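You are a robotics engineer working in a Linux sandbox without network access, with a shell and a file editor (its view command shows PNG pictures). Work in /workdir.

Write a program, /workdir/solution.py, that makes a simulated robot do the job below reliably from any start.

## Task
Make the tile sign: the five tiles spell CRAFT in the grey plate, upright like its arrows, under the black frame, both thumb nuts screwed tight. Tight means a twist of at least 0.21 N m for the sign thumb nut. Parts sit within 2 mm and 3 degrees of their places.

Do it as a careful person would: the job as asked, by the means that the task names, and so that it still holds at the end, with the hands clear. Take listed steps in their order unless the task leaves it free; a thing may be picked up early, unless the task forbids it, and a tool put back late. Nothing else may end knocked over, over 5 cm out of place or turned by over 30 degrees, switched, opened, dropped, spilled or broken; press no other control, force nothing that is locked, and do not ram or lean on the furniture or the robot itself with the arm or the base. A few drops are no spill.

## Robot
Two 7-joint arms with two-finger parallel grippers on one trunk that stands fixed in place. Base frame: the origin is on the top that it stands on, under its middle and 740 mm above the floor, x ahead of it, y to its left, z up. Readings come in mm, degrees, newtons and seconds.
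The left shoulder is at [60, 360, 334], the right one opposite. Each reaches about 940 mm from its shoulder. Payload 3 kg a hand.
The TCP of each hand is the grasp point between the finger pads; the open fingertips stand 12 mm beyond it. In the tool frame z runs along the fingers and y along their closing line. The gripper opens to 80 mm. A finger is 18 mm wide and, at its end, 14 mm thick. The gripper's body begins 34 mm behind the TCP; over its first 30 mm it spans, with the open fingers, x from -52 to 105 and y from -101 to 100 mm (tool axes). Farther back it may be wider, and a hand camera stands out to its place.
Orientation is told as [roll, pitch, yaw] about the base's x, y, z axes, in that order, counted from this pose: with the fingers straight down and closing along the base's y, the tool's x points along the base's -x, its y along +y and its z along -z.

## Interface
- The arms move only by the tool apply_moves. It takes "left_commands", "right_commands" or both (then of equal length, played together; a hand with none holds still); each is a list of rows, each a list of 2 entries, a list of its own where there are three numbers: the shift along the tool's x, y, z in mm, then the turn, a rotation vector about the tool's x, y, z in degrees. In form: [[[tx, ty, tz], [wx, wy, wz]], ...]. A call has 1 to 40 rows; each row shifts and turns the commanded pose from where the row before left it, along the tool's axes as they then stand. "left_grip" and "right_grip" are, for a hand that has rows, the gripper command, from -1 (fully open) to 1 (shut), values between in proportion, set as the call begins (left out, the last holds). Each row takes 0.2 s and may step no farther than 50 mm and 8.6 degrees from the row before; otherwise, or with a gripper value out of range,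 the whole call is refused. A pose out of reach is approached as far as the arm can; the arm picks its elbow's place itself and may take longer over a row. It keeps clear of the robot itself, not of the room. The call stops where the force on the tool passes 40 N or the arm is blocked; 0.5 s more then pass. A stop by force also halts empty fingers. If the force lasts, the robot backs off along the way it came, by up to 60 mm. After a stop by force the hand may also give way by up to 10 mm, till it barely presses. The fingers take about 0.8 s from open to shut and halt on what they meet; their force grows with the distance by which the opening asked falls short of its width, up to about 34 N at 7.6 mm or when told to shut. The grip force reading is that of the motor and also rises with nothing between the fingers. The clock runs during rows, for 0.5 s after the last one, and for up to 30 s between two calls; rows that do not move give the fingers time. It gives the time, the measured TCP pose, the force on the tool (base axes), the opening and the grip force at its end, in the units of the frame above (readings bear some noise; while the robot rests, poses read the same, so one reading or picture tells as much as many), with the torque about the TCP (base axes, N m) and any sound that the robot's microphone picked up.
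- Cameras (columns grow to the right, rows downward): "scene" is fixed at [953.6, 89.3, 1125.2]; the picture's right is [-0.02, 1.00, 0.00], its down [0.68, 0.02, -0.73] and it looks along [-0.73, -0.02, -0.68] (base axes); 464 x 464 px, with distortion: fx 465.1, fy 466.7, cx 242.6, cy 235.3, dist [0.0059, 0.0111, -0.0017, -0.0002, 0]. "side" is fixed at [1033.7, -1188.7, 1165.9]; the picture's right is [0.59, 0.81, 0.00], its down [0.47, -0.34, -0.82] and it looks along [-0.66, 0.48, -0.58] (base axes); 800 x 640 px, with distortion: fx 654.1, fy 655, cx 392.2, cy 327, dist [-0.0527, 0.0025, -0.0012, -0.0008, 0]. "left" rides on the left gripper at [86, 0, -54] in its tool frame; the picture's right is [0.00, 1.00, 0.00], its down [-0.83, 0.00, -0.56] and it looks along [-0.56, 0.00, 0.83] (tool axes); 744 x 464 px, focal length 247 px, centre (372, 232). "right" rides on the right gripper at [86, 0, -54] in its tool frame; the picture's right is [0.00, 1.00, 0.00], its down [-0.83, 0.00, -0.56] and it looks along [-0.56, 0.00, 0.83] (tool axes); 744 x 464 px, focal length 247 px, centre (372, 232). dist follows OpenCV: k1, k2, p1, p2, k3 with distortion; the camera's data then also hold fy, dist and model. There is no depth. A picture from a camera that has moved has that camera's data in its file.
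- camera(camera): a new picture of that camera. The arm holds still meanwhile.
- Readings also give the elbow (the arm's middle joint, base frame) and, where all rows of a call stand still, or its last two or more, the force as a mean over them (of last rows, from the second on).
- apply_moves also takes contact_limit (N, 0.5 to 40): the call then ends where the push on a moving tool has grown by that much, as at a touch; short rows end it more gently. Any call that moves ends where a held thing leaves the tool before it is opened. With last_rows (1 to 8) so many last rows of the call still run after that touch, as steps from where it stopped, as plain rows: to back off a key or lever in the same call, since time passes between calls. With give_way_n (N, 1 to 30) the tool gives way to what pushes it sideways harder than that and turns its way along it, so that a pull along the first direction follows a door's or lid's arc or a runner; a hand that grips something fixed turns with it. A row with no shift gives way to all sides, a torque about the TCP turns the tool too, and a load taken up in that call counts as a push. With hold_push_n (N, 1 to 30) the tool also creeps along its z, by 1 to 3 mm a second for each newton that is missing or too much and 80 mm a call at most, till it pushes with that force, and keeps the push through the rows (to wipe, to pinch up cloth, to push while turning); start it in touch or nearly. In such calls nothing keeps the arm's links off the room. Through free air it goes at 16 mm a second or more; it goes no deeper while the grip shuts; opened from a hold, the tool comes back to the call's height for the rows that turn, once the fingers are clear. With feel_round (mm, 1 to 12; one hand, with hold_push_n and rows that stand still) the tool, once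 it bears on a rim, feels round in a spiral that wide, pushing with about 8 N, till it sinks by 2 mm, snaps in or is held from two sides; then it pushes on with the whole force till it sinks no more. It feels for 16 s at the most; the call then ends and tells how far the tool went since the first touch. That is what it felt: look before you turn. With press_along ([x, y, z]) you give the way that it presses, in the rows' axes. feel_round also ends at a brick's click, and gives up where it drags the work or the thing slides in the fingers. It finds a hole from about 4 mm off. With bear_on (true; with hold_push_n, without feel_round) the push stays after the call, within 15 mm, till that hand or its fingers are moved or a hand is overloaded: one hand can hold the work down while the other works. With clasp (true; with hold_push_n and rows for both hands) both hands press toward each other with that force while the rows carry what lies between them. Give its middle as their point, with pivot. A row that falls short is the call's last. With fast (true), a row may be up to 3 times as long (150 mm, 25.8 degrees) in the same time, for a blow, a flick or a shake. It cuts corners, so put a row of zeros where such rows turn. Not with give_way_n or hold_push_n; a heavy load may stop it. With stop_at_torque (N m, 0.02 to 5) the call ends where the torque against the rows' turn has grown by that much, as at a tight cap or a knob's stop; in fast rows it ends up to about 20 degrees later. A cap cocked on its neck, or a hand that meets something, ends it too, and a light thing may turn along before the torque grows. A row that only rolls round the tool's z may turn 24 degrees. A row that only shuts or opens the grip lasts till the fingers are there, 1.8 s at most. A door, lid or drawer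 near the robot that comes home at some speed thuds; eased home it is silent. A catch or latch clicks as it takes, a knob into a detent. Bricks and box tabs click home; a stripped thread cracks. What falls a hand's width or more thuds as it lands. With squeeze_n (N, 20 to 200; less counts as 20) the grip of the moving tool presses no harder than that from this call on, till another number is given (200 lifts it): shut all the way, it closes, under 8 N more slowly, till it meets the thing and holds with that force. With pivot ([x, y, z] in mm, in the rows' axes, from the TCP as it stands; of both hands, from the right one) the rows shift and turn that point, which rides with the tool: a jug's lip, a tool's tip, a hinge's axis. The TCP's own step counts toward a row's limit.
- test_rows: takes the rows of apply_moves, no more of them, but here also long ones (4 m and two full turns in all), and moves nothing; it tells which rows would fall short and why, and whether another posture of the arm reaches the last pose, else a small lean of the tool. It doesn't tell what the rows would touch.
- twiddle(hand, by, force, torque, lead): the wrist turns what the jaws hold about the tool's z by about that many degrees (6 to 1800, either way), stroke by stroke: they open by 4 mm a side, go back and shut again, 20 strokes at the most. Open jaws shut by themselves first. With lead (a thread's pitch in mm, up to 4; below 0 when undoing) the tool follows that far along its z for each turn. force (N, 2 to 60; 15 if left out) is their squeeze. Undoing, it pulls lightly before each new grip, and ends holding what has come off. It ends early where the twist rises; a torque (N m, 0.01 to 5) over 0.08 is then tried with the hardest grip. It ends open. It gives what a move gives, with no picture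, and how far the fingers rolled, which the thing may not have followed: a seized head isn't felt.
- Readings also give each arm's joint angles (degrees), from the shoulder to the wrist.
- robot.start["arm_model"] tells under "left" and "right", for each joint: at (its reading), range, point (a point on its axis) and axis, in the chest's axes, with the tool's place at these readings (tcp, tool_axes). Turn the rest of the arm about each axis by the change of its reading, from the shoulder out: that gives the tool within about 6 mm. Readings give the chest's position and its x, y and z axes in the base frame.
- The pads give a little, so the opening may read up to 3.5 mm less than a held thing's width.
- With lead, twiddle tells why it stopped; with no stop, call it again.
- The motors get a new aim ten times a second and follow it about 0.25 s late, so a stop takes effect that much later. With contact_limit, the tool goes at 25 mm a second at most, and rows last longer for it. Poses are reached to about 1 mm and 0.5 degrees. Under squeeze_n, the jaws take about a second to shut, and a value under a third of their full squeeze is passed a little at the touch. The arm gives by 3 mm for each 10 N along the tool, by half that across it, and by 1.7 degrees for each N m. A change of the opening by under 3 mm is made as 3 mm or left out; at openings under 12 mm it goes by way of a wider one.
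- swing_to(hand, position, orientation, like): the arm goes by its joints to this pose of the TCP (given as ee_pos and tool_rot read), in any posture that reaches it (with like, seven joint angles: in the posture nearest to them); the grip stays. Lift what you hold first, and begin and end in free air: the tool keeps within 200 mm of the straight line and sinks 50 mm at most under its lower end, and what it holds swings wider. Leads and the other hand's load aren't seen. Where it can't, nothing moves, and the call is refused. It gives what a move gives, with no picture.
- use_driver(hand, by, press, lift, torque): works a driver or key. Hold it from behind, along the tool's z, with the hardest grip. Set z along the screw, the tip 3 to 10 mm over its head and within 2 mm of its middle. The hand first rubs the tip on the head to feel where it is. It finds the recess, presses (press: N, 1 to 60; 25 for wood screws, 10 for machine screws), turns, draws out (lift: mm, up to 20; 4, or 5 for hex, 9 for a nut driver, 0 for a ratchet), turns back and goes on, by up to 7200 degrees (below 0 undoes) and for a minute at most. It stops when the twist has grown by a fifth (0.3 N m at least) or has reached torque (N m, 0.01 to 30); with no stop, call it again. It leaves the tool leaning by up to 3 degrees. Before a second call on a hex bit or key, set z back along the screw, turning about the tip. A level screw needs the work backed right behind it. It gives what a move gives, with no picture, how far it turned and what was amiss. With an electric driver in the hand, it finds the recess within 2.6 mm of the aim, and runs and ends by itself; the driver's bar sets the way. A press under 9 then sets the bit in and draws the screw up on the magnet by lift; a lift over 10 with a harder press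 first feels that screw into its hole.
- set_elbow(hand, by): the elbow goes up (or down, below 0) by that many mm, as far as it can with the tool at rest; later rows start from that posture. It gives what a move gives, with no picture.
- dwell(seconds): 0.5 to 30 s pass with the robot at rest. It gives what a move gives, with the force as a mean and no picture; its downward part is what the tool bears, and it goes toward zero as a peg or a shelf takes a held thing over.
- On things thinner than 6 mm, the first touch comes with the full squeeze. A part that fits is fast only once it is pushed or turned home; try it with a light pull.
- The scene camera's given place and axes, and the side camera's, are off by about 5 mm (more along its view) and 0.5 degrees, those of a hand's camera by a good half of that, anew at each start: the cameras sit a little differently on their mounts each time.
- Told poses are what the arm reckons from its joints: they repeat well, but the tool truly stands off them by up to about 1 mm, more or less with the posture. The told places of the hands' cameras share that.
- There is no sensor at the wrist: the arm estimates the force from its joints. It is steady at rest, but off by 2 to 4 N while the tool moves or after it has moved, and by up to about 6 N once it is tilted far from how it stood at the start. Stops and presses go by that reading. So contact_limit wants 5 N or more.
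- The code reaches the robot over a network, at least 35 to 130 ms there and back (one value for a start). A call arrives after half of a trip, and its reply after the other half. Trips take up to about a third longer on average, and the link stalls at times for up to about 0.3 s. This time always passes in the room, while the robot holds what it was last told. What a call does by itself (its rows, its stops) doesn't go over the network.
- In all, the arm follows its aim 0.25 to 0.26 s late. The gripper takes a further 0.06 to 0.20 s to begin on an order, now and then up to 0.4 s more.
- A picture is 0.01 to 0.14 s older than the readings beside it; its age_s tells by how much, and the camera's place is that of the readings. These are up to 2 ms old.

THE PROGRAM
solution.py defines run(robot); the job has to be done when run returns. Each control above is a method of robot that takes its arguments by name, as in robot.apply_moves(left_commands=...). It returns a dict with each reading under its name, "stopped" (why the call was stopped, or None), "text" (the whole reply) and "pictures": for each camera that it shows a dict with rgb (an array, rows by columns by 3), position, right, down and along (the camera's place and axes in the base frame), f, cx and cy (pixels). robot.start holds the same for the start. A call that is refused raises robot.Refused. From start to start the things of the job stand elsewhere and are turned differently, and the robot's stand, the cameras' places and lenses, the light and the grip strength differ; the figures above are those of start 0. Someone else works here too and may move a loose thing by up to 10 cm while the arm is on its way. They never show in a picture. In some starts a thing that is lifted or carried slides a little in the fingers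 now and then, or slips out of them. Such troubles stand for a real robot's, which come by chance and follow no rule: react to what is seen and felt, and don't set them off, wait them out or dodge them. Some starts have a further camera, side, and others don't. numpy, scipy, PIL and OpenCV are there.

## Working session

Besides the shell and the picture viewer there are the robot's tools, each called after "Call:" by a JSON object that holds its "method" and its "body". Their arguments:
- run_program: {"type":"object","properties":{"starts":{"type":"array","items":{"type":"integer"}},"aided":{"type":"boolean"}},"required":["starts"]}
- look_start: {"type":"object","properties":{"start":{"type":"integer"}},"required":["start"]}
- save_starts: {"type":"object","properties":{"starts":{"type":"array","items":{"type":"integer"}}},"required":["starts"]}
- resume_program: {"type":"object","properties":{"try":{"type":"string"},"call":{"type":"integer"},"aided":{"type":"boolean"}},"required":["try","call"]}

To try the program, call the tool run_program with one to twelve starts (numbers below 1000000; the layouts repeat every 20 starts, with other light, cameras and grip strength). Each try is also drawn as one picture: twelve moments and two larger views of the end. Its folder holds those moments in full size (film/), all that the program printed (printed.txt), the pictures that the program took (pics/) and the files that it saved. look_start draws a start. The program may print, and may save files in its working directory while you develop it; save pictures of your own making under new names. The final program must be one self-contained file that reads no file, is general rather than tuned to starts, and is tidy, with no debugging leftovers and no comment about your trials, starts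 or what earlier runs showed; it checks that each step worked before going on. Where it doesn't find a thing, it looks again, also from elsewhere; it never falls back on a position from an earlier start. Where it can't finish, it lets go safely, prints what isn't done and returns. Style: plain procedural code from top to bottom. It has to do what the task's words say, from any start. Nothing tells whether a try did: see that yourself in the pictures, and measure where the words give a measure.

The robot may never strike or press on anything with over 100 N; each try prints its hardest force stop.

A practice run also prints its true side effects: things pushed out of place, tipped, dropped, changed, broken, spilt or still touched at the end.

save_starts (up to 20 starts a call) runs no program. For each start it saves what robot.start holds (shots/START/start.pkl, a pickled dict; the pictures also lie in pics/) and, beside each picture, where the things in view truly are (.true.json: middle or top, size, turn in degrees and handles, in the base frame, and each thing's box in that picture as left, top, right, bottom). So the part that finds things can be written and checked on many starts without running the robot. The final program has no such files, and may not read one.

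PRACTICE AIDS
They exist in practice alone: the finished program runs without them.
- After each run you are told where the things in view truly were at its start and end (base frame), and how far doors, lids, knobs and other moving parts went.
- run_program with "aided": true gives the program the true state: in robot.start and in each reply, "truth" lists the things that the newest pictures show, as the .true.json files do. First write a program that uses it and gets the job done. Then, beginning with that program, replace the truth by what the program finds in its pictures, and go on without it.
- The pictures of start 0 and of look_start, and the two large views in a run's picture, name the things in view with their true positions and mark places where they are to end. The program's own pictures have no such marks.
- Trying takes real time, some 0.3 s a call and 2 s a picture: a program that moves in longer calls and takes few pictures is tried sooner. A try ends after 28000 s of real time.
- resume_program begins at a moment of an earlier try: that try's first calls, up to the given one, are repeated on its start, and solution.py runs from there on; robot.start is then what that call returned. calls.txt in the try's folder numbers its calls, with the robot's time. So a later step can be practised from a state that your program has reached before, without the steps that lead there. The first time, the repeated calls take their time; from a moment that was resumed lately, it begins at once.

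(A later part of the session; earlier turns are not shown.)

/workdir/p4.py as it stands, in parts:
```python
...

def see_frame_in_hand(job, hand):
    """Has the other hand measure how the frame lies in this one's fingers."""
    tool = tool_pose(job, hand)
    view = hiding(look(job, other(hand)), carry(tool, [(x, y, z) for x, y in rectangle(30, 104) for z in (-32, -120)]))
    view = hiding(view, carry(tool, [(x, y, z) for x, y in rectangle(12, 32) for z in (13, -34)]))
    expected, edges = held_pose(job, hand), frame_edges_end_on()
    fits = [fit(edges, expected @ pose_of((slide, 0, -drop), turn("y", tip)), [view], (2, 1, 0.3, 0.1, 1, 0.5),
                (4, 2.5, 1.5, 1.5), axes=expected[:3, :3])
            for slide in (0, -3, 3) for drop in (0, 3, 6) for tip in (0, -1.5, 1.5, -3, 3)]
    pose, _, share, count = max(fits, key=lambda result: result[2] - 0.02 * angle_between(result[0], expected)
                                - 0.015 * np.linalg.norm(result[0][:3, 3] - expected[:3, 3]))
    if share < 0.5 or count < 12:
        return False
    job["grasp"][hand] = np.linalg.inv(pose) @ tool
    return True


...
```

```bash
cd /workdir && ./lg 029_start18 260 | sed -n '/>bring  frame/,/^bring/p' | grep 'see_frame\|sink\|see_plate\|line_up.*0.13\|choose\|lay_frame' | sed 's/see_frame_in_hand  //; s/, 19.0\]/]/' | cut -c1-170
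```

```text
  choose_grasp  frame = (right T[0.0 -33.2 2.0|-0.0 t0.0] True) 
 >lay_frame  right
  see_plate  v214 = True P[263.4 -57.9 11.1|-89.3 t0.0]
   fit see_frame_in_hand (v217) P[262.7 -58.3 64.5|90.2 t0.1] 0.98 45
   fit see_frame_in_hand (v217) P[262.7 -58.3 64.5|90.2 t0.1] 0.97 45
   fit see_frame_in_hand (v217) P[262.7 -52.4 64.5|90.2 t0.1] 0.00 0
   fit see_frame_in_hand (v217) P[262.8 -66.1 64.3|90.2 t0.3] 0.24 11
   fit see_frame_in_hand (v217) P[262.7 -48.3 64.5|90.2 t0.2] 0.30 14
   fit see_frame_in_hand (v217) P[261.4 -52.4 61.4|89.7 t0.9] 0.00 0
   fit see_frame_in_hand (v217) P[261.8 -58.0 61.4|89.8 t1.3] 0.70 45
   fit see_frame_in_hand (v217) P[261.4 -56.6 61.2|90.8 t1.5] 0.22 10
   fit see_frame_in_hand (v217) P[262.7 -61.2 61.2|90.2 t2.1] 0.48 22
   fit see_frame_in_hand (v217) P[260.9 -56.8 61.2|91.0 t3.6] 0.39 18
   fit see_frame_in_hand (v217) P[260.2 -59.2 58.3|90.0 t0.3] 0.02 1
   fit see_frame_in_hand (v217) P[262.0 -56.5 58.4|89.9 t2.7] 0.41 41
   fit see_frame_in_hand (v217) P[260.4 -56.5 58.3|90.8 t1.4] 0.26 12
   fit see_frame_in_hand (v217) P[261.5 -56.5 58.3|89.7 t2.7] 0.45 41
   fit see_frame_in_hand (v217) P[260.3 -57.5 58.3|90.4 t2.8] 0.35 21
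   fit see_frame_in_hand (v217) P[262.7 -58.5 64.5|90.2 t0.0] 0.98 45
   fit see_frame_in_hand (v217) P[262.7 -64.6 64.4|90.2 t0.2] 0.46 21
   fit see_frame_in_hand (v217) P[262.7 -52.6 64.5|90.2 t0.2] 0.00 0
   fit see_frame_in_hand (v217) P[262.8 -66.4 64.4|90.2 t0.3] 0.24 11
   fit see_frame_in_hand (v217) P[262.6 -59.3 64.2|91.2 t2.5] 0.02 1
   fit see_frame_in_hand (v217) P[261.6 -58.6 61.4|89.7 t1.2] 0.69 44
   fit see_frame_in_hand (v217) P[261.6 -58.4 61.4|89.7 t1.2] 0.69 44
   fit see_frame_in_hand (v217) P[261.3 -60.7 61.2|90.5 t1.1] 0.02 1
   fit see_frame_in_hand (v217) P[263.6 -64.3 61.3|90.6 t1.8] 0.20 9
   fit see_frame_in_hand (v217) P[261.5 -60.6 61.2|91.3 t2.6] 0.22 10
   fit see_frame_in_hand (v217) P[260.3 -60.2 58.3|90.1 t0.0] 0.02 1
   fit see_frame_in_hand (v217) P[260.5 -59.1 58.5|89.4 t2.1] 0.62 41
   fit see_frame_in_hand (v217) P[260.4 -59.5 58.3|90.7 t1.3] 0.22 10
   fit see_frame_in_hand (v217) P[262.7 -60.6 58.3|90.2 t3.2] 0.43 23
   fit see_frame_in_hand (v217) P[260.5 -59.4 58.3|90.6 t3.3] 0.28 13
   fit see_frame_in_hand (v217) P[262.7 -51.9 64.5|90.2 t0.0] 0.00 0
   fit see_frame_in_hand (v217) P[262.7 -58.1 64.5|90.2 t0.1] 0.96 45
   fit see_frame_in_hand (v217) P[262.7 -47.8 64.5|90.2 t0.1] 0.33 15
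   fit see_frame_in_hand (v217) P[262.7 -64.2 64.3|90.2 t0.3] 0.48 22
   fit see_frame_in_hand (v217) P[262.6 -51.9 64.1|91.4 t3.1] 0.33 15
   fit see_frame_in_hand (v217) P[261.5 -51.6 61.5|89.7 t1.1] 0.00 0
   fit see_frame_in_hand (v217) P[262.1 -57.1 61.3|89.9 t1.6] 0.72 46
   fit see_frame_in_hand (v217) P[261.3 -54.6 61.2|90.5 t1.0] 0.26 12
   fit see_frame_in_hand (v217) P[262.3 -56.1 61.3|90.0 t1.8] 0.63 46
   fit see_frame_in_hand (v217) P[261.1 -53.9 61.2|90.9 t2.7] 0.39 18
   fit see_frame_in_hand (v217) P[260.2 -54.3 58.3|90.1 t0.2] 0.26 12
   fit see_frame_in_hand (v217) P[260.2 -52.7 58.4|89.3 t1.9] 0.00 0
   fit see_frame_in_hand (v217) P[260.3 -52.9 58.3|90.7 t1.3] 0.37 17
   fit see_frame_in_hand (v217) P[262.2 -54.1 58.3|90.0 t3.3] 0.43 39
   fit see_frame_in_hand (v217) P[260.1 -54.7 58.3|90.5 t2.0] 0.39 19
  right = True T[0.7 -33.6 1.9|0.3 t0.3]P[262.7 -58.3 64.5|90.2 t0.1][([264.0, -57.0], -89.0, 0), ([263.0, -58.0, 62.0], -90.0, 0)]
   fit see_frame_in_hand (v220) P[262.9 -57.3 52.8|90.7 t0.2] 0.91 42
   fit see_frame_in_hand (v220) P[262.9 -62.4 52.7|90.6 t0.3] 0.59 27
   fit see_frame_in_hand (v220) P[262.9 -51.8 52.8|90.7 t0.3] 0.04 2
   fit see_frame_in_hand (v220) P[262.9 -63.8 52.6|90.6 t0.4] 0.22 10
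   fit see_frame_in_hand (v220) P[262.9 -49.1 52.9|90.7 t0.3] 0.04 2
   fit see_frame_in_hand (v220) P[261.7 -57.5 49.6|90.2 t1.0] 0.74 41
   fit see_frame_in_hand (v220) P[261.7 -57.6 49.5|90.2 t1.2] 0.75 43
   fit see_frame_in_hand (v220) P[261.7 -52.2 49.6|90.3 t0.8] 0.04 2
   fit see_frame_in_hand (v220) P[261.7 -60.2 49.6|90.0 t1.8] 0.63 29
   fit see_frame_in_hand (v220) P[261.8 -54.6 49.6|91.0 t1.1] 0.04 2
   fit see_frame_in_hand (v220) P[260.7 -55.1 46.7|90.3 t0.9] 0.00 0
   fit see_frame_in_hand (v220) P[260.8 -58.4 46.7|89.9 t1.9] 0.71 39
   fit see_frame_in_hand (v220) P[261.5 -57.0 46.6|89.0 t0.8] 0.00 0
   fit see_frame_in_hand (v220) P[260.8 -58.2 46.7|89.9 t2.0] 0.71 39
   fit see_frame_in_hand (v220) P[261.0 -56.6 46.7|90.0 t2.3] 0.15 7
   fit see_frame_in_hand (v220) P[263.0 -57.5 52.8|90.7 t0.2] 0.91 42
   fit see_frame_in_hand (v220) P[262.9 -62.5 52.7|90.6 t0.3] 0.59 27
   fit see_frame_in_hand (v220) P[263.0 -57.5 52.8|90.7 t0.2] 0.91 42
   fit see_frame_in_hand (v220) P[262.7 -61.6 52.5|90.5 t0.5] 0.61 28
   fit see_frame_in_hand (v220) P[263.0 -52.1 52.8|90.7 t0.3] 0.04 2
   fit see_frame_in_hand (v220) P[261.7 -58.2 49.6|90.2 t1.0] 0.74 43
   fit see_frame_in_hand (v220) P[261.8 -61.0 49.6|90.0 t1.6] 0.65 30
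   fit see_frame_in_hand (v220) P[261.7 -52.5 49.6|90.3 t0.7] 0.04 2
   fit see_frame_in_hand (v220) P[261.7 -62.1 49.6|89.9 t1.8] 0.30 14
   fit see_frame_in_hand (v220) P[261.8 -55.5 49.7|91.1 t1.3] 0.04 2
   fit see_frame_in_hand (v220) P[260.7 -56.0 46.7|90.0 t1.5] 0.22 10
   fit see_frame_in_hand (v220) P[260.8 -58.6 46.7|89.9 t1.9] 0.70 39
   fit see_frame_in_hand (v220) P[260.7 -55.7 46.7|89.7 t0.8] 0.02 1
   fit see_frame_in_hand (v220) P[260.8 -60.6 46.7|89.6 t2.6] 0.59 27
   fit see_frame_in_hand (v220) P[263.2 -62.9 46.5|90.9 t2.5] 0.11 5
   fit see_frame_in_hand (v220) P[262.9 -56.6 52.9|90.7 t0.2] 0.89 41
   fit see_frame_in_hand (v220) P[262.9 -56.9 52.7|90.6 t0.2] 0.89 41
   fit see_frame_in_hand (v220) P[262.9 -51.5 52.8|90.7 t0.2] 0.04 2
   fit see_frame_in_hand (v220) P[262.8 -61.9 52.5|90.5 t0.5] 0.61 28
   fit see_frame_in_hand (v220) P[262.9 -47.7 52.9|90.7 t0.3] 0.00 0
   fit see_frame_in_hand (v220) P[261.7 -51.8 49.6|90.3 t0.9] 0.04 2
   fit see_frame_in_hand (v220) P[261.7 -56.4 49.6|90.1 t1.4] 0.74 43
   fit see_frame_in_hand (v220) P[261.7 -48.5 49.6|90.3 t0.8] 0.00 0
   fit see_frame_in_hand (v220) P[261.7 -55.7 49.6|90.0 t1.6] 0.75 42
   fit see_frame_in_hand (v220) P[261.5 -51.6 49.7|90.9 t1.6] 0.09 4
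   fit see_frame_in_hand (v220) P[260.7 -52.0 46.7|90.4 t0.7] 0.04 2
   fit see_frame_in_hand (v220) P[260.7 -52.2 46.7|90.0 t1.8] 0.04 2
   fit see_frame_in_hand (v220) P[261.6 -54.7 46.6|88.9 t0.7] 0.09 4
   fit see_frame_in_hand (v220) P[260.8 -57.8 46.7|89.9 t2.0] 0.71 39
   fit see_frame_in_hand (v220) P[263.3 -56.1 46.5|90.7 t3.8] 0.15 9
  right = True T[0.7 -34.0 1.6|0.3 t0.2]P[263.0 -57.5 52.8|90.7 t0.2][([264.0, -57.0], -89.0, 0), ([263.0, -58.0, 50.0], -89.0, 0)]
  line_up  right T[297.4 -56.8 49.2|91.0 t0.2] 0.13 = None 
  sink  right 40.70 = 1.10 
   fit see_frame_in_hand (v228) P[263.3 -56.6 40.6|90.6 t1.0] 0.65 30
   fit see_frame_in_hand (v228) P[263.3 -61.7 40.5|90.6 t0.8] 0.50 23
   fit see_frame_in_hand (v228) P[263.3 -51.8 40.5|90.6 t1.1] 0.00 0
   fit see_frame_in_hand (v228) P[263.3 -61.6 40.4|90.6 t0.8] 0.52 24
   fit see_frame_in_hand (v228) P[263.3 -51.9 40.5|90.6 t1.1] 0.00 0
   fit see_frame_in_hand (v228) P[262.4 -55.9 37.6|90.2 t0.4] 0.52 24
   fit see_frame_in_hand (v228) P[262.4 -55.6 37.6|90.2 t0.5] 0.52 24
   fit see_frame_in_hand (v228) P[262.4 -52.0 37.5|90.3 t0.3] 0.00 0
   fit see_frame_in_hand (v228) P[262.4 -60.0 37.5|90.1 t0.7] 0.41 19
   fit see_frame_in_hand (v228) P[262.5 -52.2 37.5|90.3 t0.3] 0.00 0
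   fit see_frame_in_hand (v228) P[261.5 -52.8 34.4|90.1 t0.8] 0.00 0
   fit see_frame_in_hand (v228) P[261.5 -57.1 34.5|90.0 t1.0] 0.37 17
   fit see_frame_in_hand (v228) P[261.6 -53.3 34.5|90.1 t0.6] 0.00 0
   fit see_frame_in_hand (v228) P[261.6 -55.5 34.5|89.7 t1.8] 0.46 21
   fit see_frame_in_hand (v228) P[261.6 -58.2 34.4|91.4 t3.0] 0.13 6
   fit see_frame_in_hand (v228) P[263.3 -56.7 40.6|90.6 t1.0] 0.65 30
   fit see_frame_in_hand (v228) P[263.3 -61.8 40.5|90.6 t0.9] 0.50 23
   fit see_frame_in_hand (v228) P[263.3 -56.8 40.6|90.6 t1.0] 0.65 30
   fit see_frame_in_hand (v228) P[263.3 -63.1 40.4|90.6 t0.8] 0.17 8
   fit see_frame_in_hand (v228) P[263.4 -52.2 40.5|90.7 t1.2] 0.00 0
   fit see_frame_in_hand (v228) P[262.4 -56.3 37.7|90.2 t0.4] 0.52 24
   fit see_frame_in_hand (v228) P[262.4 -60.6 37.6|90.2 t0.6] 0.48 22
   fit see_frame_in_hand (v228) P[262.5 -52.4 37.5|90.3 t0.3] 0.00 0
   fit see_frame_in_hand (v228) P[262.4 -60.3 37.5|90.1 t0.7] 0.48 22
   fit see_frame_in_hand (v228) P[262.5 -52.6 37.5|90.4 t0.4] 0.00 0
   fit see_frame_in_hand (v228) P[261.6 -58.0 34.5|90.1 t0.8] 0.54 25
   fit see_frame_in_hand (v228) P[261.5 -57.5 34.5|90.0 t0.9] 0.43 20
   fit see_frame_in_hand (v228) P[261.6 -54.7 34.5|90.3 t0.3] 0.00 0
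   fit see_frame_in_hand (v228) P[261.6 -59.5 34.6|89.8 t1.8] 0.35 16
   fit see_frame_in_hand (v228) P[261.6 -58.6 34.4|91.4 t3.1] 0.13 6
   fit see_frame_in_hand (v228) P[263.3 -56.5 40.5|90.6 t0.9] 0.65 30
   fit see_frame_in_hand (v228) P[263.3 -56.4 40.5|90.6 t0.9] 0.65 30
   fit see_frame_in_hand (v228) P[263.3 -51.6 40.5|90.6 t1.1] 0.00 0
   fit see_frame_in_hand (v228) P[263.3 -61.4 40.4|90.6 t0.8] 0.50 23
   fit see_frame_in_hand (v228) P[263.3 -50.2 40.5|90.6 t1.1] 0.15 7
   fit see_frame_in_hand (v228) P[262.4 -51.3 37.5|90.3 t0.3] 0.02 1
   fit see_frame_in_hand (v228) P[262.4 -55.1 37.5|90.1 t0.7] 0.54 25
   fit see_frame_in_hand (v228) P[262.4 -51.6 37.5|90.3 t0.3] 0.02 1
   fit see_frame_in_hand (v228) P[262.4 -54.9 37.5|90.1 t0.7] 0.52 24
   fit see_frame_in_hand (v228) P[262.4 -50.2 37.5|90.3 t0.3] 0.15 7
   fit see_frame_in_hand (v228) P[261.5 -52.4 34.5|90.1 t0.8] 0.00 0
   fit see_frame_in_hand (v228) P[261.5 -52.2 34.4|90.0 t0.9] 0.00 0
   fit see_frame_in_hand (v228) P[261.5 -51.2 34.5|90.1 t0.8] 0.15 7
   fit see_frame_in_hand (v228) P[261.5 -54.4 34.5|89.7 t1.9] 0.37 17
   fit see_frame_in_hand (v228) P[261.4 -52.6 34.3|91.1 t3.9] 0.43 25
  right = True T[0.2 -34.1 1.4|0.5 t0.0]P[263.3 -56.8 40.6|90.6 t1.0][([264.0, -57.0], -89.0, 0), ([264.0, -58.0, 37.0], -89.0, 1)]
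  see_plate  v234 = True P[263.3 -58.1 11.1|-89.3 t0.0]
   fit see_frame_in_hand (v237) P[263.1 -58.6 65.0|90.7 t0.5] 0.93 46
   fit see_frame_in_hand (v237) P[263.3 -64.6 65.0|90.7 t0.4] 0.52 24
   fit see_frame_in_hand (v237) P[263.2 -52.7 65.0|90.7 t0.7] 0.07 3
   fit see_frame_in_hand (v237) P[263.5 -58.8 64.9|90.4 t2.2] 0.09 4
   fit see_frame_in_hand (v237) P[263.2 -49.8 65.1|90.7 t0.8] 0.20 9
   fit see_frame_in_hand (v237) P[262.3 -58.4 62.3|90.3 t0.7] 0.74 46
   fit see_frame_in_hand (v237) P[262.3 -58.3 62.2|90.3 t0.7] 0.74 46
   fit see_frame_in_hand (v237) P[262.4 -52.2 62.4|90.4 t0.5] 0.07 3
   fit see_frame_in_hand (v237) P[262.2 -62.7 62.1|90.1 t1.0] 0.48 22
   fit see_frame_in_hand (v237) P[264.3 -57.1 62.1|90.0 t2.0] 0.28 13
   fit see_frame_in_hand (v237) P[261.3 -52.5 59.3|90.0 t1.4] 0.07 3
   fit see_frame_in_hand (v237) P[261.7 -57.6 59.3|90.1 t1.8] 0.65 45
   fit see_frame_in_hand (v237) P[265.3 -56.9 59.1|90.4 t0.9] 0.26 12
   fit see_frame_in_hand (v237) P[262.0 -59.7 59.1|90.1 t2.7] 0.50 23
   fit see_frame_in_hand (v237) P[263.2 -59.2 59.0|90.8 t4.1] 0.06 10
   fit see_frame_in_hand (v237) P[263.1 -58.7 65.0|90.7 t0.5] 0.91 46
   fit see_frame_in_hand (v237) P[263.3 -64.8 65.0|90.7 t0.5] 0.52 24
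   fit see_frame_in_hand (v237) P[263.1 -58.7 65.0|90.7 t0.5] 0.91 46
   fit see_frame_in_hand (v237) P[263.3 -61.3 65.0|90.3 t2.3] 0.15 7
   fit see_frame_in_hand (v237) P[263.2 -53.0 65.1|90.7 t0.8] 0.07 3
   fit see_frame_in_hand (v237) P[262.3 -58.6 62.3|90.3 t0.6] 0.73 46
   fit see_frame_in_hand (v237) P[262.4 -63.7 62.2|90.3 t0.8] 0.54 25
   fit see_frame_in_hand (v237) P[262.4 -52.6 62.4|90.4 t0.4] 0.07 3
   fit see_frame_in_hand (v237) P[262.1 -64.8 62.0|90.1 t1.1] 0.11 5
   fit see_frame_in_hand (v237) P[264.8 -59.6 62.1|90.3 t2.7] 0.26 12
   fit see_frame_in_hand (v237) P[261.1 -54.0 59.2|90.0 t1.1] 0.04 2
   fit see_frame_in_hand (v237) P[261.5 -58.8 59.4|90.0 t1.6] 0.62 44
   fit see_frame_in_hand (v237) P[265.4 -60.3 59.1|90.6 t0.6] 0.02 1
   fit see_frame_in_hand (v237) P[261.4 -61.4 59.3|89.7 t2.3] 0.46 21
   fit see_frame_in_hand (v237) P[263.0 -61.2 59.0|90.8 t4.6] 0.06 10
   fit see_frame_in_hand (v237) P[263.1 -58.5 65.0|90.7 t0.5] 0.94 46
   fit see_frame_in_hand (v237) P[263.1 -58.4 65.0|90.7 t0.5] 0.93 46
   fit see_frame_in_hand (v237) P[263.2 -52.5 65.0|90.7 t0.7] 0.07 3
   fit see_frame_in_hand (v237) P[263.6 -57.1 64.8|90.6 t1.6] 0.35 22
   fit see_frame_in_hand (v237) P[263.1 -47.7 65.1|90.7 t0.7] 0.17 8
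   fit see_frame_in_hand (v237) P[262.4 -51.8 62.3|90.4 t0.6] 0.07 3
   fit see_frame_in_hand (v237) P[262.3 -58.0 62.2|90.3 t0.8] 0.76 46
   fit see_frame_in_hand (v237) P[262.3 -49.0 62.4|90.3 t0.4] 0.17 8
   fit see_frame_in_hand (v237) P[262.9 -60.3 61.9|90.6 t1.7] 0.54 25
   fit see_frame_in_hand (v237) P[264.1 -52.7 62.1|89.8 t2.6] 0.26 12
   fit see_frame_in_hand (v237) P[261.3 -51.9 59.3|90.0 t1.5] 0.07 3
   fit see_frame_in_hand (v237) P[261.2 -51.9 59.3|89.9 t1.5] 0.07 3
   fit see_frame_in_hand (v237) P[261.1 -51.4 59.1|91.0 t1.2] 0.26 12
   fit see_frame_in_hand (v237) P[262.1 -55.2 59.2|90.3 t2.5] 0.57 44
   fit see_frame_in_hand (v237) P[261.9 -54.7 59.1|90.6 t2.8] 0.09 13
  right = True T[0.8 -34.1 1.4|0.4 t0.3]P[263.1 -58.5 65.0|90.7 t0.5][([264.0, -57.0], -89.0, 0), ([264.0, -59.0, 62.0], -89.0, 0)]
   fit see_frame_in_hand (v240) P[263.3 -56.8 52.9|90.7 t0.1] 0.91 42
   fit see_frame_in_hand (v240) P[263.3 -62.8 52.8|90.6 t0.2] 0.46 21
   fit see_frame_in_hand (v240) P[263.3 -51.7 52.9|90.7 t0.1] 0.04 2
   fit see_frame_in_hand (v240) P[263.3 -64.3 52.7|90.6 t0.3] 0.22 10
   fit see_frame_in_hand (v240) P[263.2 -49.1 53.0|90.7 t0.1] 0.20 9
   fit see_frame_in_hand (v240) P[262.2 -56.9 49.9|90.2 t1.2] 0.78 42
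   fit see_frame_in_hand (v240) P[262.2 -56.8 49.8|90.2 t1.3] 0.78 40
   fit see_frame_in_hand (v240) P[262.2 -51.9 49.8|90.3 t0.9] 0.02 1
   fit see_frame_in_hand (v240) P[262.2 -60.9 49.7|90.0 t1.7] 0.63 29
   fit see_frame_in_hand (v240) P[262.3 -57.0 49.6|91.3 t1.7] 0.15 7
   fit see_frame_in_hand (v240) P[261.3 -52.3 46.9|90.0 t1.7] 0.02 1
   fit see_frame_in_hand (v240) P[261.2 -57.9 46.8|89.9 t2.0] 0.66 36
   fit see_frame_in_hand (v240) P[261.3 -55.5 46.7|90.7 t0.3] 0.11 5
   fit see_frame_in_hand (v240) P[261.2 -57.6 46.8|89.9 t2.1] 0.66 36
   fit see_frame_in_hand (v240) P[261.2 -53.1 46.8|90.9 t1.1] 0.09 4
   fit see_frame_in_hand (v240) P[263.3 -56.9 53.0|90.7 t0.1] 0.91 42
   fit see_frame_in_hand (v240) P[263.3 -62.9 52.8|90.6 t0.2] 0.46 21
   fit see_frame_in_hand (v240) P[263.3 -57.0 53.0|90.7 t0.1] 0.91 42
   fit see_frame_in_hand (v240) P[263.4 -69.9 52.5|90.6 t0.6] 0.17 8
   fit see_frame_in_hand (v240) P[263.3 -52.0 52.9|90.7 t0.2] 0.04 2
   fit see_frame_in_hand (v240) P[262.2 -57.2 49.8|90.2 t1.2] 0.76 41
   fit see_frame_in_hand (v240) P[262.2 -61.7 49.8|90.1 t1.5] 0.67 31
   fit see_frame_in_hand (v240) P[262.2 -52.2 49.8|90.3 t0.8] 0.02 1
   fit see_frame_in_hand (v240) P[262.2 -62.8 49.7|90.1 t1.7] 0.26 12
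< truncated lines 215-1073 >
...0 9
   fit see_frame_in_hand (v442) P[262.7 -60.1 62.3|91.3 t2.1] 0.15 7
   fit see_frame_in_hand (v442) P[261.6 -54.4 59.4|89.8 t1.7] 0.02 1
   fit see_frame_in_hand (v442) P[261.7 -59.6 59.4|89.7 t2.1] 0.62 36
   fit see_frame_in_hand (v442) P[261.8 -60.8 59.3|91.1 t1.1] 0.15 7
   fit see_frame_in_hand (v442) P[261.7 -63.1 59.4|89.5 t2.6] 0.39 18
   fit see_frame_in_hand (v442) P[261.5 -58.4 59.4|90.9 t2.1] 0.24 11
   fit see_frame_in_hand (v442) P[263.6 -59.3 65.2|90.5 t0.1] 0.93 43
   fit see_frame_in_hand (v442) P[263.6 -59.3 65.1|90.5 t0.1] 0.93 43
   fit see_frame_in_hand (v442) P[263.6 -52.3 65.3|90.5 t0.1] 0.00 0
   fit see_frame_in_hand (v442) P[263.8 -57.7 65.2|90.5 t2.0] 0.30 21
   fit see_frame_in_hand (v442) P[263.5 -47.5 65.3|90.4 t0.1] 0.33 15
   fit see_frame_in_hand (v442) P[262.8 -52.4 62.5|90.2 t1.0] 0.00 0
   fit see_frame_in_hand (v442) P[262.9 -58.8 62.4|90.1 t1.2] 0.80 41
   fit see_frame_in_hand (v442) P[262.7 -47.3 62.6|90.1 t0.9] 0.26 12
   fit see_frame_in_hand (v442) P[262.9 -58.3 62.4|90.1 t1.4] 0.79 41
   fit see_frame_in_hand (v442) P[262.2 -53.6 62.3|91.0 t2.8] 0.32 16
   fit see_frame_in_hand (v442) P[261.5 -47.9 59.5|89.8 t1.8] 0.24 11
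   fit see_frame_in_hand (v442) P[261.6 -53.0 59.4|89.7 t2.0] 0.00 0
   fit see_frame_in_hand (v442) P[261.4 -53.0 59.3|90.8 t1.5] 0.39 18
   fit see_frame_in_hand (v442) P[261.8 -58.3 59.4|89.7 t2.4] 0.64 35
   fit see_frame_in_hand (v442) P[261.4 -53.7 59.3|90.8 t1.8] 0.35 17
  right = True T[0.6 -34.0 0.9|0.3 t0.3]P[263.6 -59.3 65.2|90.5 t0.1][([264.0, -57.0], -89.0, 0), ([264.0, -59.0, 61.0], -89.0, 1)]
   fit see_frame_in_hand (v449) P[263.1 -55.8 52.7|90.8 t0.2] 0.63 29
   fit see_frame_in_hand (v449) P[263.2 -62.1 52.7|90.8 t0.2] 0.65 30
   fit see_frame_in_hand (v449) P[263.0 -51.0 52.8|90.8 t0.1] 0.00 0
   fit see_frame_in_hand (v449) P[263.1 -63.0 52.6|90.8 t0.3] 0.54 25
   fit see_frame_in_hand (v449) P[263.0 -49.2 52.8|90.8 t0.1] 0.15 7
   fit see_frame_in_hand (v449) P[262.0 -56.4 49.7|90.4 t1.2] 0.67 31
   fit see_frame_in_hand (v449) P[262.0 -56.3 49.6|90.4 t1.3] 0.63 29
   fit see_frame_in_hand (v449) P[262.0 -51.4 49.7|90.5 t0.9] 0.00 0
   fit see_frame_in_hand (v449) P[262.0 -60.6 49.6|90.1 t1.9] 0.63 29
   fit see_frame_in_hand (v449) P[264.0 -55.4 49.6|90.1 t1.9] 0.13 6
   fit see_frame_in_hand (v449) P[261.0 -52.1 46.7|90.1 t1.8] 0.15 7
   fit see_frame_in_hand (v449) P[261.0 -57.0 46.7|90.0 t2.1] 0.69 34
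   fit see_frame_in_hand (v449) P[265.1 -56.0 46.6|90.7 t0.3] 0.15 7
   fit see_frame_in_hand (v449) P[261.0 -56.9 46.6|90.0 t2.2] 0.69 34
   fit see_frame_in_hand (v449) P[261.1 -56.8 46.7|90.3 t2.2] 0.17 8
   fit see_frame_in_hand (v449) P[263.0 -56.8 52.7|90.8 t0.2] 0.52 24
   fit see_frame_in_hand (v449) P[263.1 -63.1 52.6|90.8 t0.3] 0.52 24
   fit see_frame_in_hand (v449) P[263.1 -55.9 52.8|90.8 t0.1] 0.65 30
   fit see_frame_in_hand (v449) P[263.2 -64.1 52.3|90.6 t2.2] 0.28 13
   fit see_frame_in_hand (v449) P[263.0 -51.2 52.8|90.8 t0.1] 0.00 0
   fit see_frame_in_hand (v449) P[262.0 -56.8 49.7|90.4 t1.1] 0.65 30
   fit see_frame_in_hand (v449) P[262.1 -60.9 49.6|90.3 t1.5] 0.48 22
   fit see_frame_in_hand (v449) P[262.0 -51.8 49.7|90.5 t0.9] 0.13 6
   fit see_frame_in_hand (v449) P[262.0 -61.4 49.6|90.2 t1.7] 0.63 29
   fit see_frame_in_hand (v449) P[264.1 -58.0 49.6|90.1 t1.9] 0.11 5
   fit see_frame_in_hand (v449) P[261.0 -57.6 46.7|90.1 t1.9] 0.69 34
   fit see_frame_in_hand (v449) P[261.0 -57.5 46.7|90.1 t2.0] 0.69 34
   fit see_frame_in_hand (v449) P[264.3 -56.9 46.8|90.3 t0.6] 0.13 6
   fit see_frame_in_hand (v449) P[261.1 -60.9 46.7|89.8 t2.9] 0.57 26
   fit see_frame_in_hand (v449) P[261.2 -59.4 46.6|90.3 t2.1] 0.17 8
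   fit see_frame_in_hand (v449) P[263.1 -55.7 52.7|90.8 t0.2] 0.61 28
   fit see_frame_in_hand (v449) P[263.0 -56.3 52.6|90.8 t0.2] 0.61 28
   fit see_frame_in_hand (v449) P[263.0 -50.7 52.8|90.8 t0.2] 0.00 0
   fit see_frame_in_hand (v449) P[263.1 -61.9 52.6|90.8 t0.3] 0.65 30
   fit see_frame_in_hand (v449) P[262.9 -46.1 52.9|90.8 t0.1] 0.00 0
   fit see_frame_in_hand (v449) P[262.0 -51.0 49.7|90.4 t1.1] 0.00 0
   fit see_frame_in_hand (v449) P[262.0 -55.7 49.6|90.3 t1.4] 0.67 31
   fit see_frame_in_hand (v449) P[262.0 -49.1 49.8|90.4 t1.0] 0.15 7
   fit see_frame_in_hand (v449) P[262.0 -59.2 49.5|90.1 t2.0] 0.46 21
   fit see_frame_in_hand (v449) P[264.0 -53.0 49.6|90.1 t1.9] 0.13 6
   fit see_frame_in_hand (v449) P[260.9 -49.6 46.7|90.1 t1.9] 0.15 7
   fit see_frame_in_hand (v449) P[261.0 -51.6 46.7|90.1 t1.9] 0.13 6
   fit see_frame_in_hand (v449) P[265.0 -51.6 46.7|90.6 t0.4] 0.17 8
   fit see_frame_in_hand (v449) P[261.0 -56.2 46.7|90.0 t2.3] 0.69 33
   fit see_frame_in_hand (v449) P[261.1 -52.8 46.6|90.3 t2.6] 0.24 11
  right = True T[-0.4 -34.1 0.6|0.3 t0.3]P[263.1 -55.9 52.8|90.8 t0.1][([264.0, -57.0], -89.0, 0), ([264.0, -57.0, 49.0], -89.0, 0)]
  line_up  right T[297.4 -57.1 48.2|91.0 t0.3] 0.13 = None 
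  sink  right 39.73 = 5.27 
  see_plate  v466 = True P[263.4 -58.2 11.1|-89.3 t0.0]
   fit see_frame_in_hand (v469) P[263.7 -60.4 64.9|90.6 t0.1] 0.91 44
   fit see_frame_in_hand (v469) P[263.8 -66.8 64.8|90.6 t0.3] 0.41 19
   fit see_frame_in_hand (v469) P[263.6 -53.7 65.0|90.6 t0.1] 0.00 0
   fit see_frame_in_hand (v469) P[263.6 -67.6 64.6|90.5 t0.5] 0.30 14
   fit see_frame_in_hand (v469) P[263.6 -51.4 65.1|90.6 t0.1] 0.00 0
   fit see_frame_in_hand (v469) P[263.0 -54.3 62.2|90.3 t0.9] 0.07 3
   fit see_frame_in_hand (v469) P[262.7 -59.9 62.0|90.2 t1.3] 0.72 39
   fit see_frame_in_hand (v469) P[263.0 -54.4 62.3|90.4 t0.9] 0.07 3
   fit see_frame_in_hand (v469) P[262.7 -64.7 61.9|90.1 t1.6] 0.37 17
   fit see_frame_in_hand (v469) P[262.8 -58.5 61.9|91.6 t2.2] 0.17 8
   fit see_frame_in_hand (v469) P[261.6 -55.1 59.1|89.9 t1.8] 0.07 3
   fit see_frame_in_hand (v469) P[261.7 -60.0 59.1|89.8 t2.3] 0.59 33
   fit see_frame_in_hand (v469) P[261.7 -57.8 58.9|91.2 t0.9] 0.17 8
   fit see_frame_in_hand (v469) P[261.7 -59.9 59.0|89.8 t2.3] 0.59 33
   fit see_frame_in_hand (v469) P[261.3 -55.9 59.0|90.9 t2.3] 0.28 13
   fit see_frame_in_hand (v469) P[263.7 -60.5 64.9|90.6 t0.1] 0.93 44
   fit see_frame_in_hand (v469) P[263.8 -66.9 64.8|90.6 t0.2] 0.43 20
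   fit see_frame_in_hand (v469) P[263.7 -60.6 64.9|90.6 t0.1] 0.93 44
   fit see_frame_in_hand (v469) P[263.4 -65.1 64.8|90.0 t3.0] 0.22 10
   fit see_frame_in_hand (v469) P[263.7 -54.1 65.0|90.6 t0.1] 0.00 0
   fit see_frame_in_hand (v469) P[262.8 -60.3 62.1|90.2 t1.2] 0.73 41
   fit see_frame_in_hand (v469) P[262.7 -60.2 62.0|90.2 t1.2] 0.72 40
   fit see_frame_in_hand (v469) P[263.3 -55.1 62.3|90.4 t0.7] 0.07 3
   fit see_frame_in_hand (v469) P[262.7 -66.2 61.9|90.0 t1.7] 0.26 12
   fit see_frame_in_hand (v469) P[262.8 -61.6 61.9|91.6 t2.0] 0.17 8
   fit see_frame_in_hand (v469) P[261.6 -56.3 59.0|90.0 t1.5] 0.07 3
   fit see_frame_in_hand (v469) P[261.6 -60.4 59.1|89.8 t2.2] 0.61 33
   fit see_frame_in_hand (v469) P[261.8 -60.9 59.0|91.1 t0.9] 0.22 10
   fit see_frame_in_hand (v469) P[261.7 -63.8 59.0|89.6 t2.8] 0.37 17
   fit see_frame_in_hand (v469) P[261.2 -62.5 58.8|91.2 t3.2] 0.35 16
   fit see_frame_in_hand (v469) P[263.8 -60.2 64.9|90.6 t0.2] 0.90 43
   fit see_frame_in_hand (v469) P[263.7 -60.2 64.8|90.6 t0.2] 0.90 44
   fit see_frame_in_hand (v469) P[263.7 -53.4 65.0|90.6 t0.1] 0.00 0
   fit see_frame_in_hand (v469) P[264.2 -59.2 64.8|90.9 t2.0] 0.31 21
   fit see_frame_in_hand (v469) P[263.6 -49.1 65.0|90.6 t0.1] 0.15 7
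   fit see_frame_in_hand (v469) P[262.8 -53.5 62.2|90.2 t1.1] 0.02 1
   fit see_frame_in_hand (v469) P[262.7 -59.4 62.0|90.1 t1.4] 0.74 38
   fit see_frame_in_hand (v469) P[262.7 -49.6 62.2|90.2 t1.0] 0.11 5
   fit see_frame_in_hand (v469) P[262.7 -63.8 61.9|90.0 t1.8] 0.33 15
   fit see_frame_in_hand (v469) P[262.2 -54.3 61.9|91.4 t2.8] 0.30 14
   fit see_frame_in_hand (v469) P[261.5 -51.4 59.0|90.0 t1.6] 0.15 7
   fit see_frame_in_hand (v469) P[261.6 -54.2 59.1|89.9 t2.0] 0.07 3
   fit see_frame_in_hand (v469) P[261.7 -55.1 59.0|91.1 t0.9] 0.22 10
   fit see_frame_in_hand (v469) P[261.7 -59.1 59.1|89.8 t2.5] 0.61 32
   fit see_frame_in_hand (v469) P[261.4 -54.0 59.0|91.0 t1.7] 0.28 13
  right = True T[0.4 -33.8 0.7|0.3 t0.2]P[263.7 -60.5 64.9|90.6 t0.1][([264.0, -57.0], -89.0, 0), ([264.0, -61.0, 61.0], -89.0, 1)]
   fit see_frame_in_hand (v476) P[263.6 -57.3 52.0|90.6 t0.2] 0.74 34
   fit see_frame_in_hand (v476) P[263.6 -63.5 51.9|90.6 t0.3] 0.67 31
   fit see_frame_in_hand (v476) P[263.5 -52.4 52.0|90.6 t0.1] 0.04 2
   fit see_frame_in_hand (v476) P[263.6 -63.5 51.9|90.6 t0.3] 0.67 31
   fit see_frame_in_hand (v476) P[263.5 -49.6 52.1|90.6 t0.1] 0.11 5
   fit see_frame_in_hand (v476) P[262.5 -57.6 48.9|90.1 t1.3] 0.73 42
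   fit see_frame_in_hand (v476) P[262.5 -57.7 48.8|90.1 t1.4] 0.75 44
   fit see_frame_in_hand (v476) P[262.8 -50.4 48.9|90.3 t0.8] 0.20 9
   fit see_frame_in_hand (v476) P[262.6 -61.3 48.9|90.0 t1.9] 0.61 28
   fit see_frame_in_hand (v476) P[262.6 -56.8 48.9|90.1 t1.8] 0.17 8
   fit see_frame_in_hand (v476) P[261.7 -53.4 46.0|90.0 t1.8] 0.02 1
   fit see_frame_in_hand (v476) P[261.7 -58.5 46.0|89.9 t2.2] 0.65 41
   fit see_frame_in_hand (v476) P[261.7 -57.0 45.9|90.8 t0.3] 0.15 7
   fit see_frame_in_hand (v476) P[261.7 -58.1 46.0|89.8 t2.3] 0.65 41
   fit see_frame_in_hand (v476) P[261.9 -57.1 45.9|90.3 t3.2] 0.15 7
   fit see_frame_in_hand (v476) P[263.6 -57.4 52.0|90.6 t0.2] 0.76 35
   fit see_frame_in_hand (v476) P[263.6 -63.6 52.0|90.6 t0.3] 0.67 31
   fit see_frame_in_hand (v476) P[263.6 -57.5 52.1|90.6 t0.2] 0.76 35
   fit see_frame_in_hand (v476) P[264.1 -66.1 51.6|90.8 t2.0] 0.24 11
   fit see_frame_in_hand (v476) P[263.5 -52.7 52.0|90.6 t0.1] 0.04 2
   fit see_frame_in_hand (v476) P[262.6 -58.2 48.9|90.2 t1.3] 0.75 44
   fit see_frame_in_hand (v476) P[262.5 -58.1 48.8|90.2 t1.3] 0.74 44
   fit see_frame_in_hand (v476) P[262.7 -53.2 48.9|90.3 t0.9] 0.04 2
   fit see_frame_in_hand (v476) P[262.6 -62.4 48.9|90.0 t1.8] 0.50 23
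   fit see_frame_in_hand (v476) P[262.7 -58.8 48.8|91.3 t1.8] 0.13 6
   fit see_frame_in_hand (v476) P[261.8 -53.7 46.0|90.0 t1.7] 0.02 1
   fit see_frame_in_hand (v476) P[261.7 -58.9 46.0|89.9 t2.1] 0.65 41
   fit see_frame_in_hand (v476) P[261.7 -57.5 46.0|90.8 t0.4] 0.15 7
   fit see_frame_in_hand (v476) P[261.8 -61.5 46.0|89.6 t2.8] 0.41 19
   fit see_frame_in_hand (v476) P[261.7 -60.9 45.9|90.3 t2.3] 0.04 2
   fit see_frame_in_hand (v476) P[263.6 -57.2 52.0|90.6 t0.3] 0.72 33
   fit see_frame_in_hand (v476) P[263.6 -57.2 52.0|90.6 t0.3] 0.74 34
   fit see_frame_in_hand (v476) P[263.4 -48.7 52.1|90.6 t0.2] 0.09 4
   fit see_frame_in_hand (v476) P[263.6 -63.3 51.9|90.6 t0.4] 0.67 31
   fit see_frame_in_hand (v476) P[263.5 -48.6 52.1|90.6 t0.1] 0.07 3
   fit see_frame_in_hand (v476) P[262.6 -52.6 48.9|90.2 t1.1] 0.04 2
   fit see_frame_in_hand (v476) P[262.5 -56.9 48.9|90.1 t1.6] 0.79 44
   fit see_frame_in_hand (v476) P[262.6 -49.9 48.9|90.2 t1.0] 0.20 9
   fit see_frame_in_hand (v476) P[262.5 -56.6 48.8|90.1 t1.7] 0.79 42
   fit see_frame_in_hand (v476) P[262.8 -57.2 48.8|89.8 t3.1] 0.09 4
   fit see_frame_in_hand (v476) P[261.8 -50.4 46.0|90.0 t1.8] 0.20 9
   fit see_frame_in_hand (v476) P[261.7 -52.9 46.0|89.9 t2.0] 0.02 1
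   fit see_frame_in_hand (v476) P[261.7 -52.2 46.0|90.8 t0.3] 0.13 6
   fit see_frame_in_hand (v476) P[261.7 -57.5 46.0|89.8 t2.4] 0.65 40
   fit see_frame_in_hand (v476) P[262.0 -55.3 45.8|90.3 t3.1] 0.15 7
  right = True T[-0.3 -34.0 0.4|0.2 t0.4]P[263.6 -57.5 52.1|90.6 t0.2][([264.0, -57.0], -89.0, 0), ([264.0, -59.0, 48.0], -89.0, 1)]
  line_up  right T[297.5 -58.0 48.0|90.9 t0.4] 0.13 = None 
  sink  right 39.47 = 0.13 
   fit see_frame_in_hand (v488) P[263.2 -57.5 39.1|90.6 t0.1] 0.48 22
   fit see_frame_in_hand (v488) P[263.2 -63.0 39.0|90.6 t0.1] 0.54 25
   fit see_frame_in_hand (v488) P[263.1 -53.2 39.1|90.6 t0.3] 0.02 1
   fit see_frame_in_hand (v488) P[263.2 -62.9 39.0|90.6 t0.0] 0.54 25
   fit see_frame_in_hand (v488) P[263.2 -53.3 39.1|90.6 t0.3] 0.02 1
   fit see_frame_in_hand (v488) P[262.4 -56.8 36.4|90.3 t1.0] 0.37 17
   fit see_frame_in_hand (v488) P[262.4 -56.5 36.3|90.3 t1.1] 0.37 17
   fit see_frame_in_hand (v488) P[262.4 -52.9 36.4|90.3 t0.8] 0.02 1
   fit see_frame_in_hand (v488) P[262.4 -60.9 36.2|90.1 t1.5] 0.50 23
   fit see_frame_in_hand (v488) P[262.4 -50.6 36.5|90.4 t0.7] 0.11 5
   fit see_frame_in_hand (v488) P[261.6 -53.6 33.3|90.1 t1.6] 0.00 0
   fit see_frame_in_hand (v488) P[261.6 -55.5 33.4|89.8 t2.5] 0.41 19
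   fit see_frame_in_hand (v488) P[261.6 -53.0 33.3|90.1 t1.5] 0.02 1
   fit see_frame_in_hand (v488) P[261.6 -55.5 33.4|89.8 t2.7] 0.43 20
   fit see_frame_in_hand (v488) P[261.9 -55.6 33.3|90.1 t1.1] 0.17 8
   fit see_frame_in_hand (v488) P[263.2 -57.7 39.1|90.6 t0.2] 0.50 23
   fit see_frame_in_hand (v488) P[263.2 -63.1 39.0|90.6 t0.1] 0.54 25
   fit see_frame_in_hand (v488) P[263.2 -57.7 39.2|90.6 t0.2] 0.50 23
   fit see_frame_in_hand (v488) P[263.2 -64.5 39.0|90.6 t0.1] 0.02 1
   fit see_frame_in_hand (v488) P[263.2 -53.6 39.1|90.6 t0.4] 0.02 1
   fit see_frame_in_hand (v488) P[262.5 -57.1 36.4|90.3 t0.9] 0.37 17
   fit see_frame_in_hand (v488) P[262.4 -58.0 36.3|90.2 t1.2] 0.48 22
   fit see_frame_in_hand (v488) P[262.5 -53.2 36.4|90.3 t0.7] 0.00 0
   fit see_frame_in_hand (v488) P[262.4 -61.5 36.2|90.2 t1.4] 0.52 24
   fit see_frame_in_hand (v488) P[262.5 -53.3 36.5|90.4 t0.7] 0.00 0
   fit see_frame_in_hand (v488) P[261.6 -58.1 33.3|90.1 t1.7] 0.35 16
   fit see_frame_in_hand (v488) P[261.6 -58.7 33.3|90.1 t1.8] 0.46 21
   fit see_frame_in_hand (v488) P[261.6 -54.2 33.3|90.1 t1.4] 0.00 0
   fit see_frame_in_hand (v488) P[261.6 -59.7 33.4|89.7 t2.8] 0.43 20
   fit see_frame_in_hand (v488) P[261.9 -60.3 33.2|90.5 t2.6] 0.20 9
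   fit see_frame_in_hand (v488) P[263.2 -57.4 39.1|90.6 t0.1] 0.48 22
   fit see_frame_in_hand (v488) P[263.1 -57.4 39.1|90.6 t0.1] 0.48 22
   fit see_frame_in_hand (v488) P[263.1 -52.9 39.1|90.6 t0.2] 0.02 1
   fit see_frame_in_hand (v488) P[263.2 -62.8 39.0|90.6 t0.1] 0.54 25
   fit see_frame_in_hand (v488) P[263.1 -50.6 39.1|90.6 t0.3] 0.11 5
   fit see_frame_in_hand (v488) P[262.4 -51.9 36.4|90.3 t1.0] 0.00 0
   fit see_frame_in_hand (v488) P[262.4 -56.0 36.3|90.2 t1.3] 0.37 17
   fit see_frame_in_hand (v488) P[262.4 -50.1 36.5|90.3 t0.9] 0.13 6
   fit see_frame_in_hand (v488) P[262.3 -55.9 36.2|90.1 t1.6] 0.48 22
   fit see_frame_in_hand (v488) P[262.4 -50.3 36.5|90.3 t0.8] 0.13 6
   fit see_frame_in_hand (v488) P[261.5 -52.5 33.3|90.1 t1.7] 0.02 1
   fit see_frame_in_hand (v488) P[261.5 -52.5 33.3|90.0 t1.8] 0.02 1
   fit see_frame_in_hand (v488) P[261.5 -51.0 33.3|90.1 t1.6] 0.11 5
   fit see_frame_in_hand (v488) P[261.6 -54.6 33.4|89.7 t2.8] 0.39 18
   fit see_frame_in_hand (v488) P[262.3 -52.5 33.2|90.3 t3.1] 0.22 35
  right = True T[0.3 -34.2 0.5|0.3 t0.2]P[263.2 -57.7 39.1|90.6 t0.2][([264.0, -57.0], -89.0, 0), ([264.0, -58.0, 35.0], -89.0, 1)]
  sink  right 33.50 8 = 0.30 
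 lay_frame  = True 
  see_plate  v496 = True P[264.6 -58.4 10.8|-89.1 t0.0]
```

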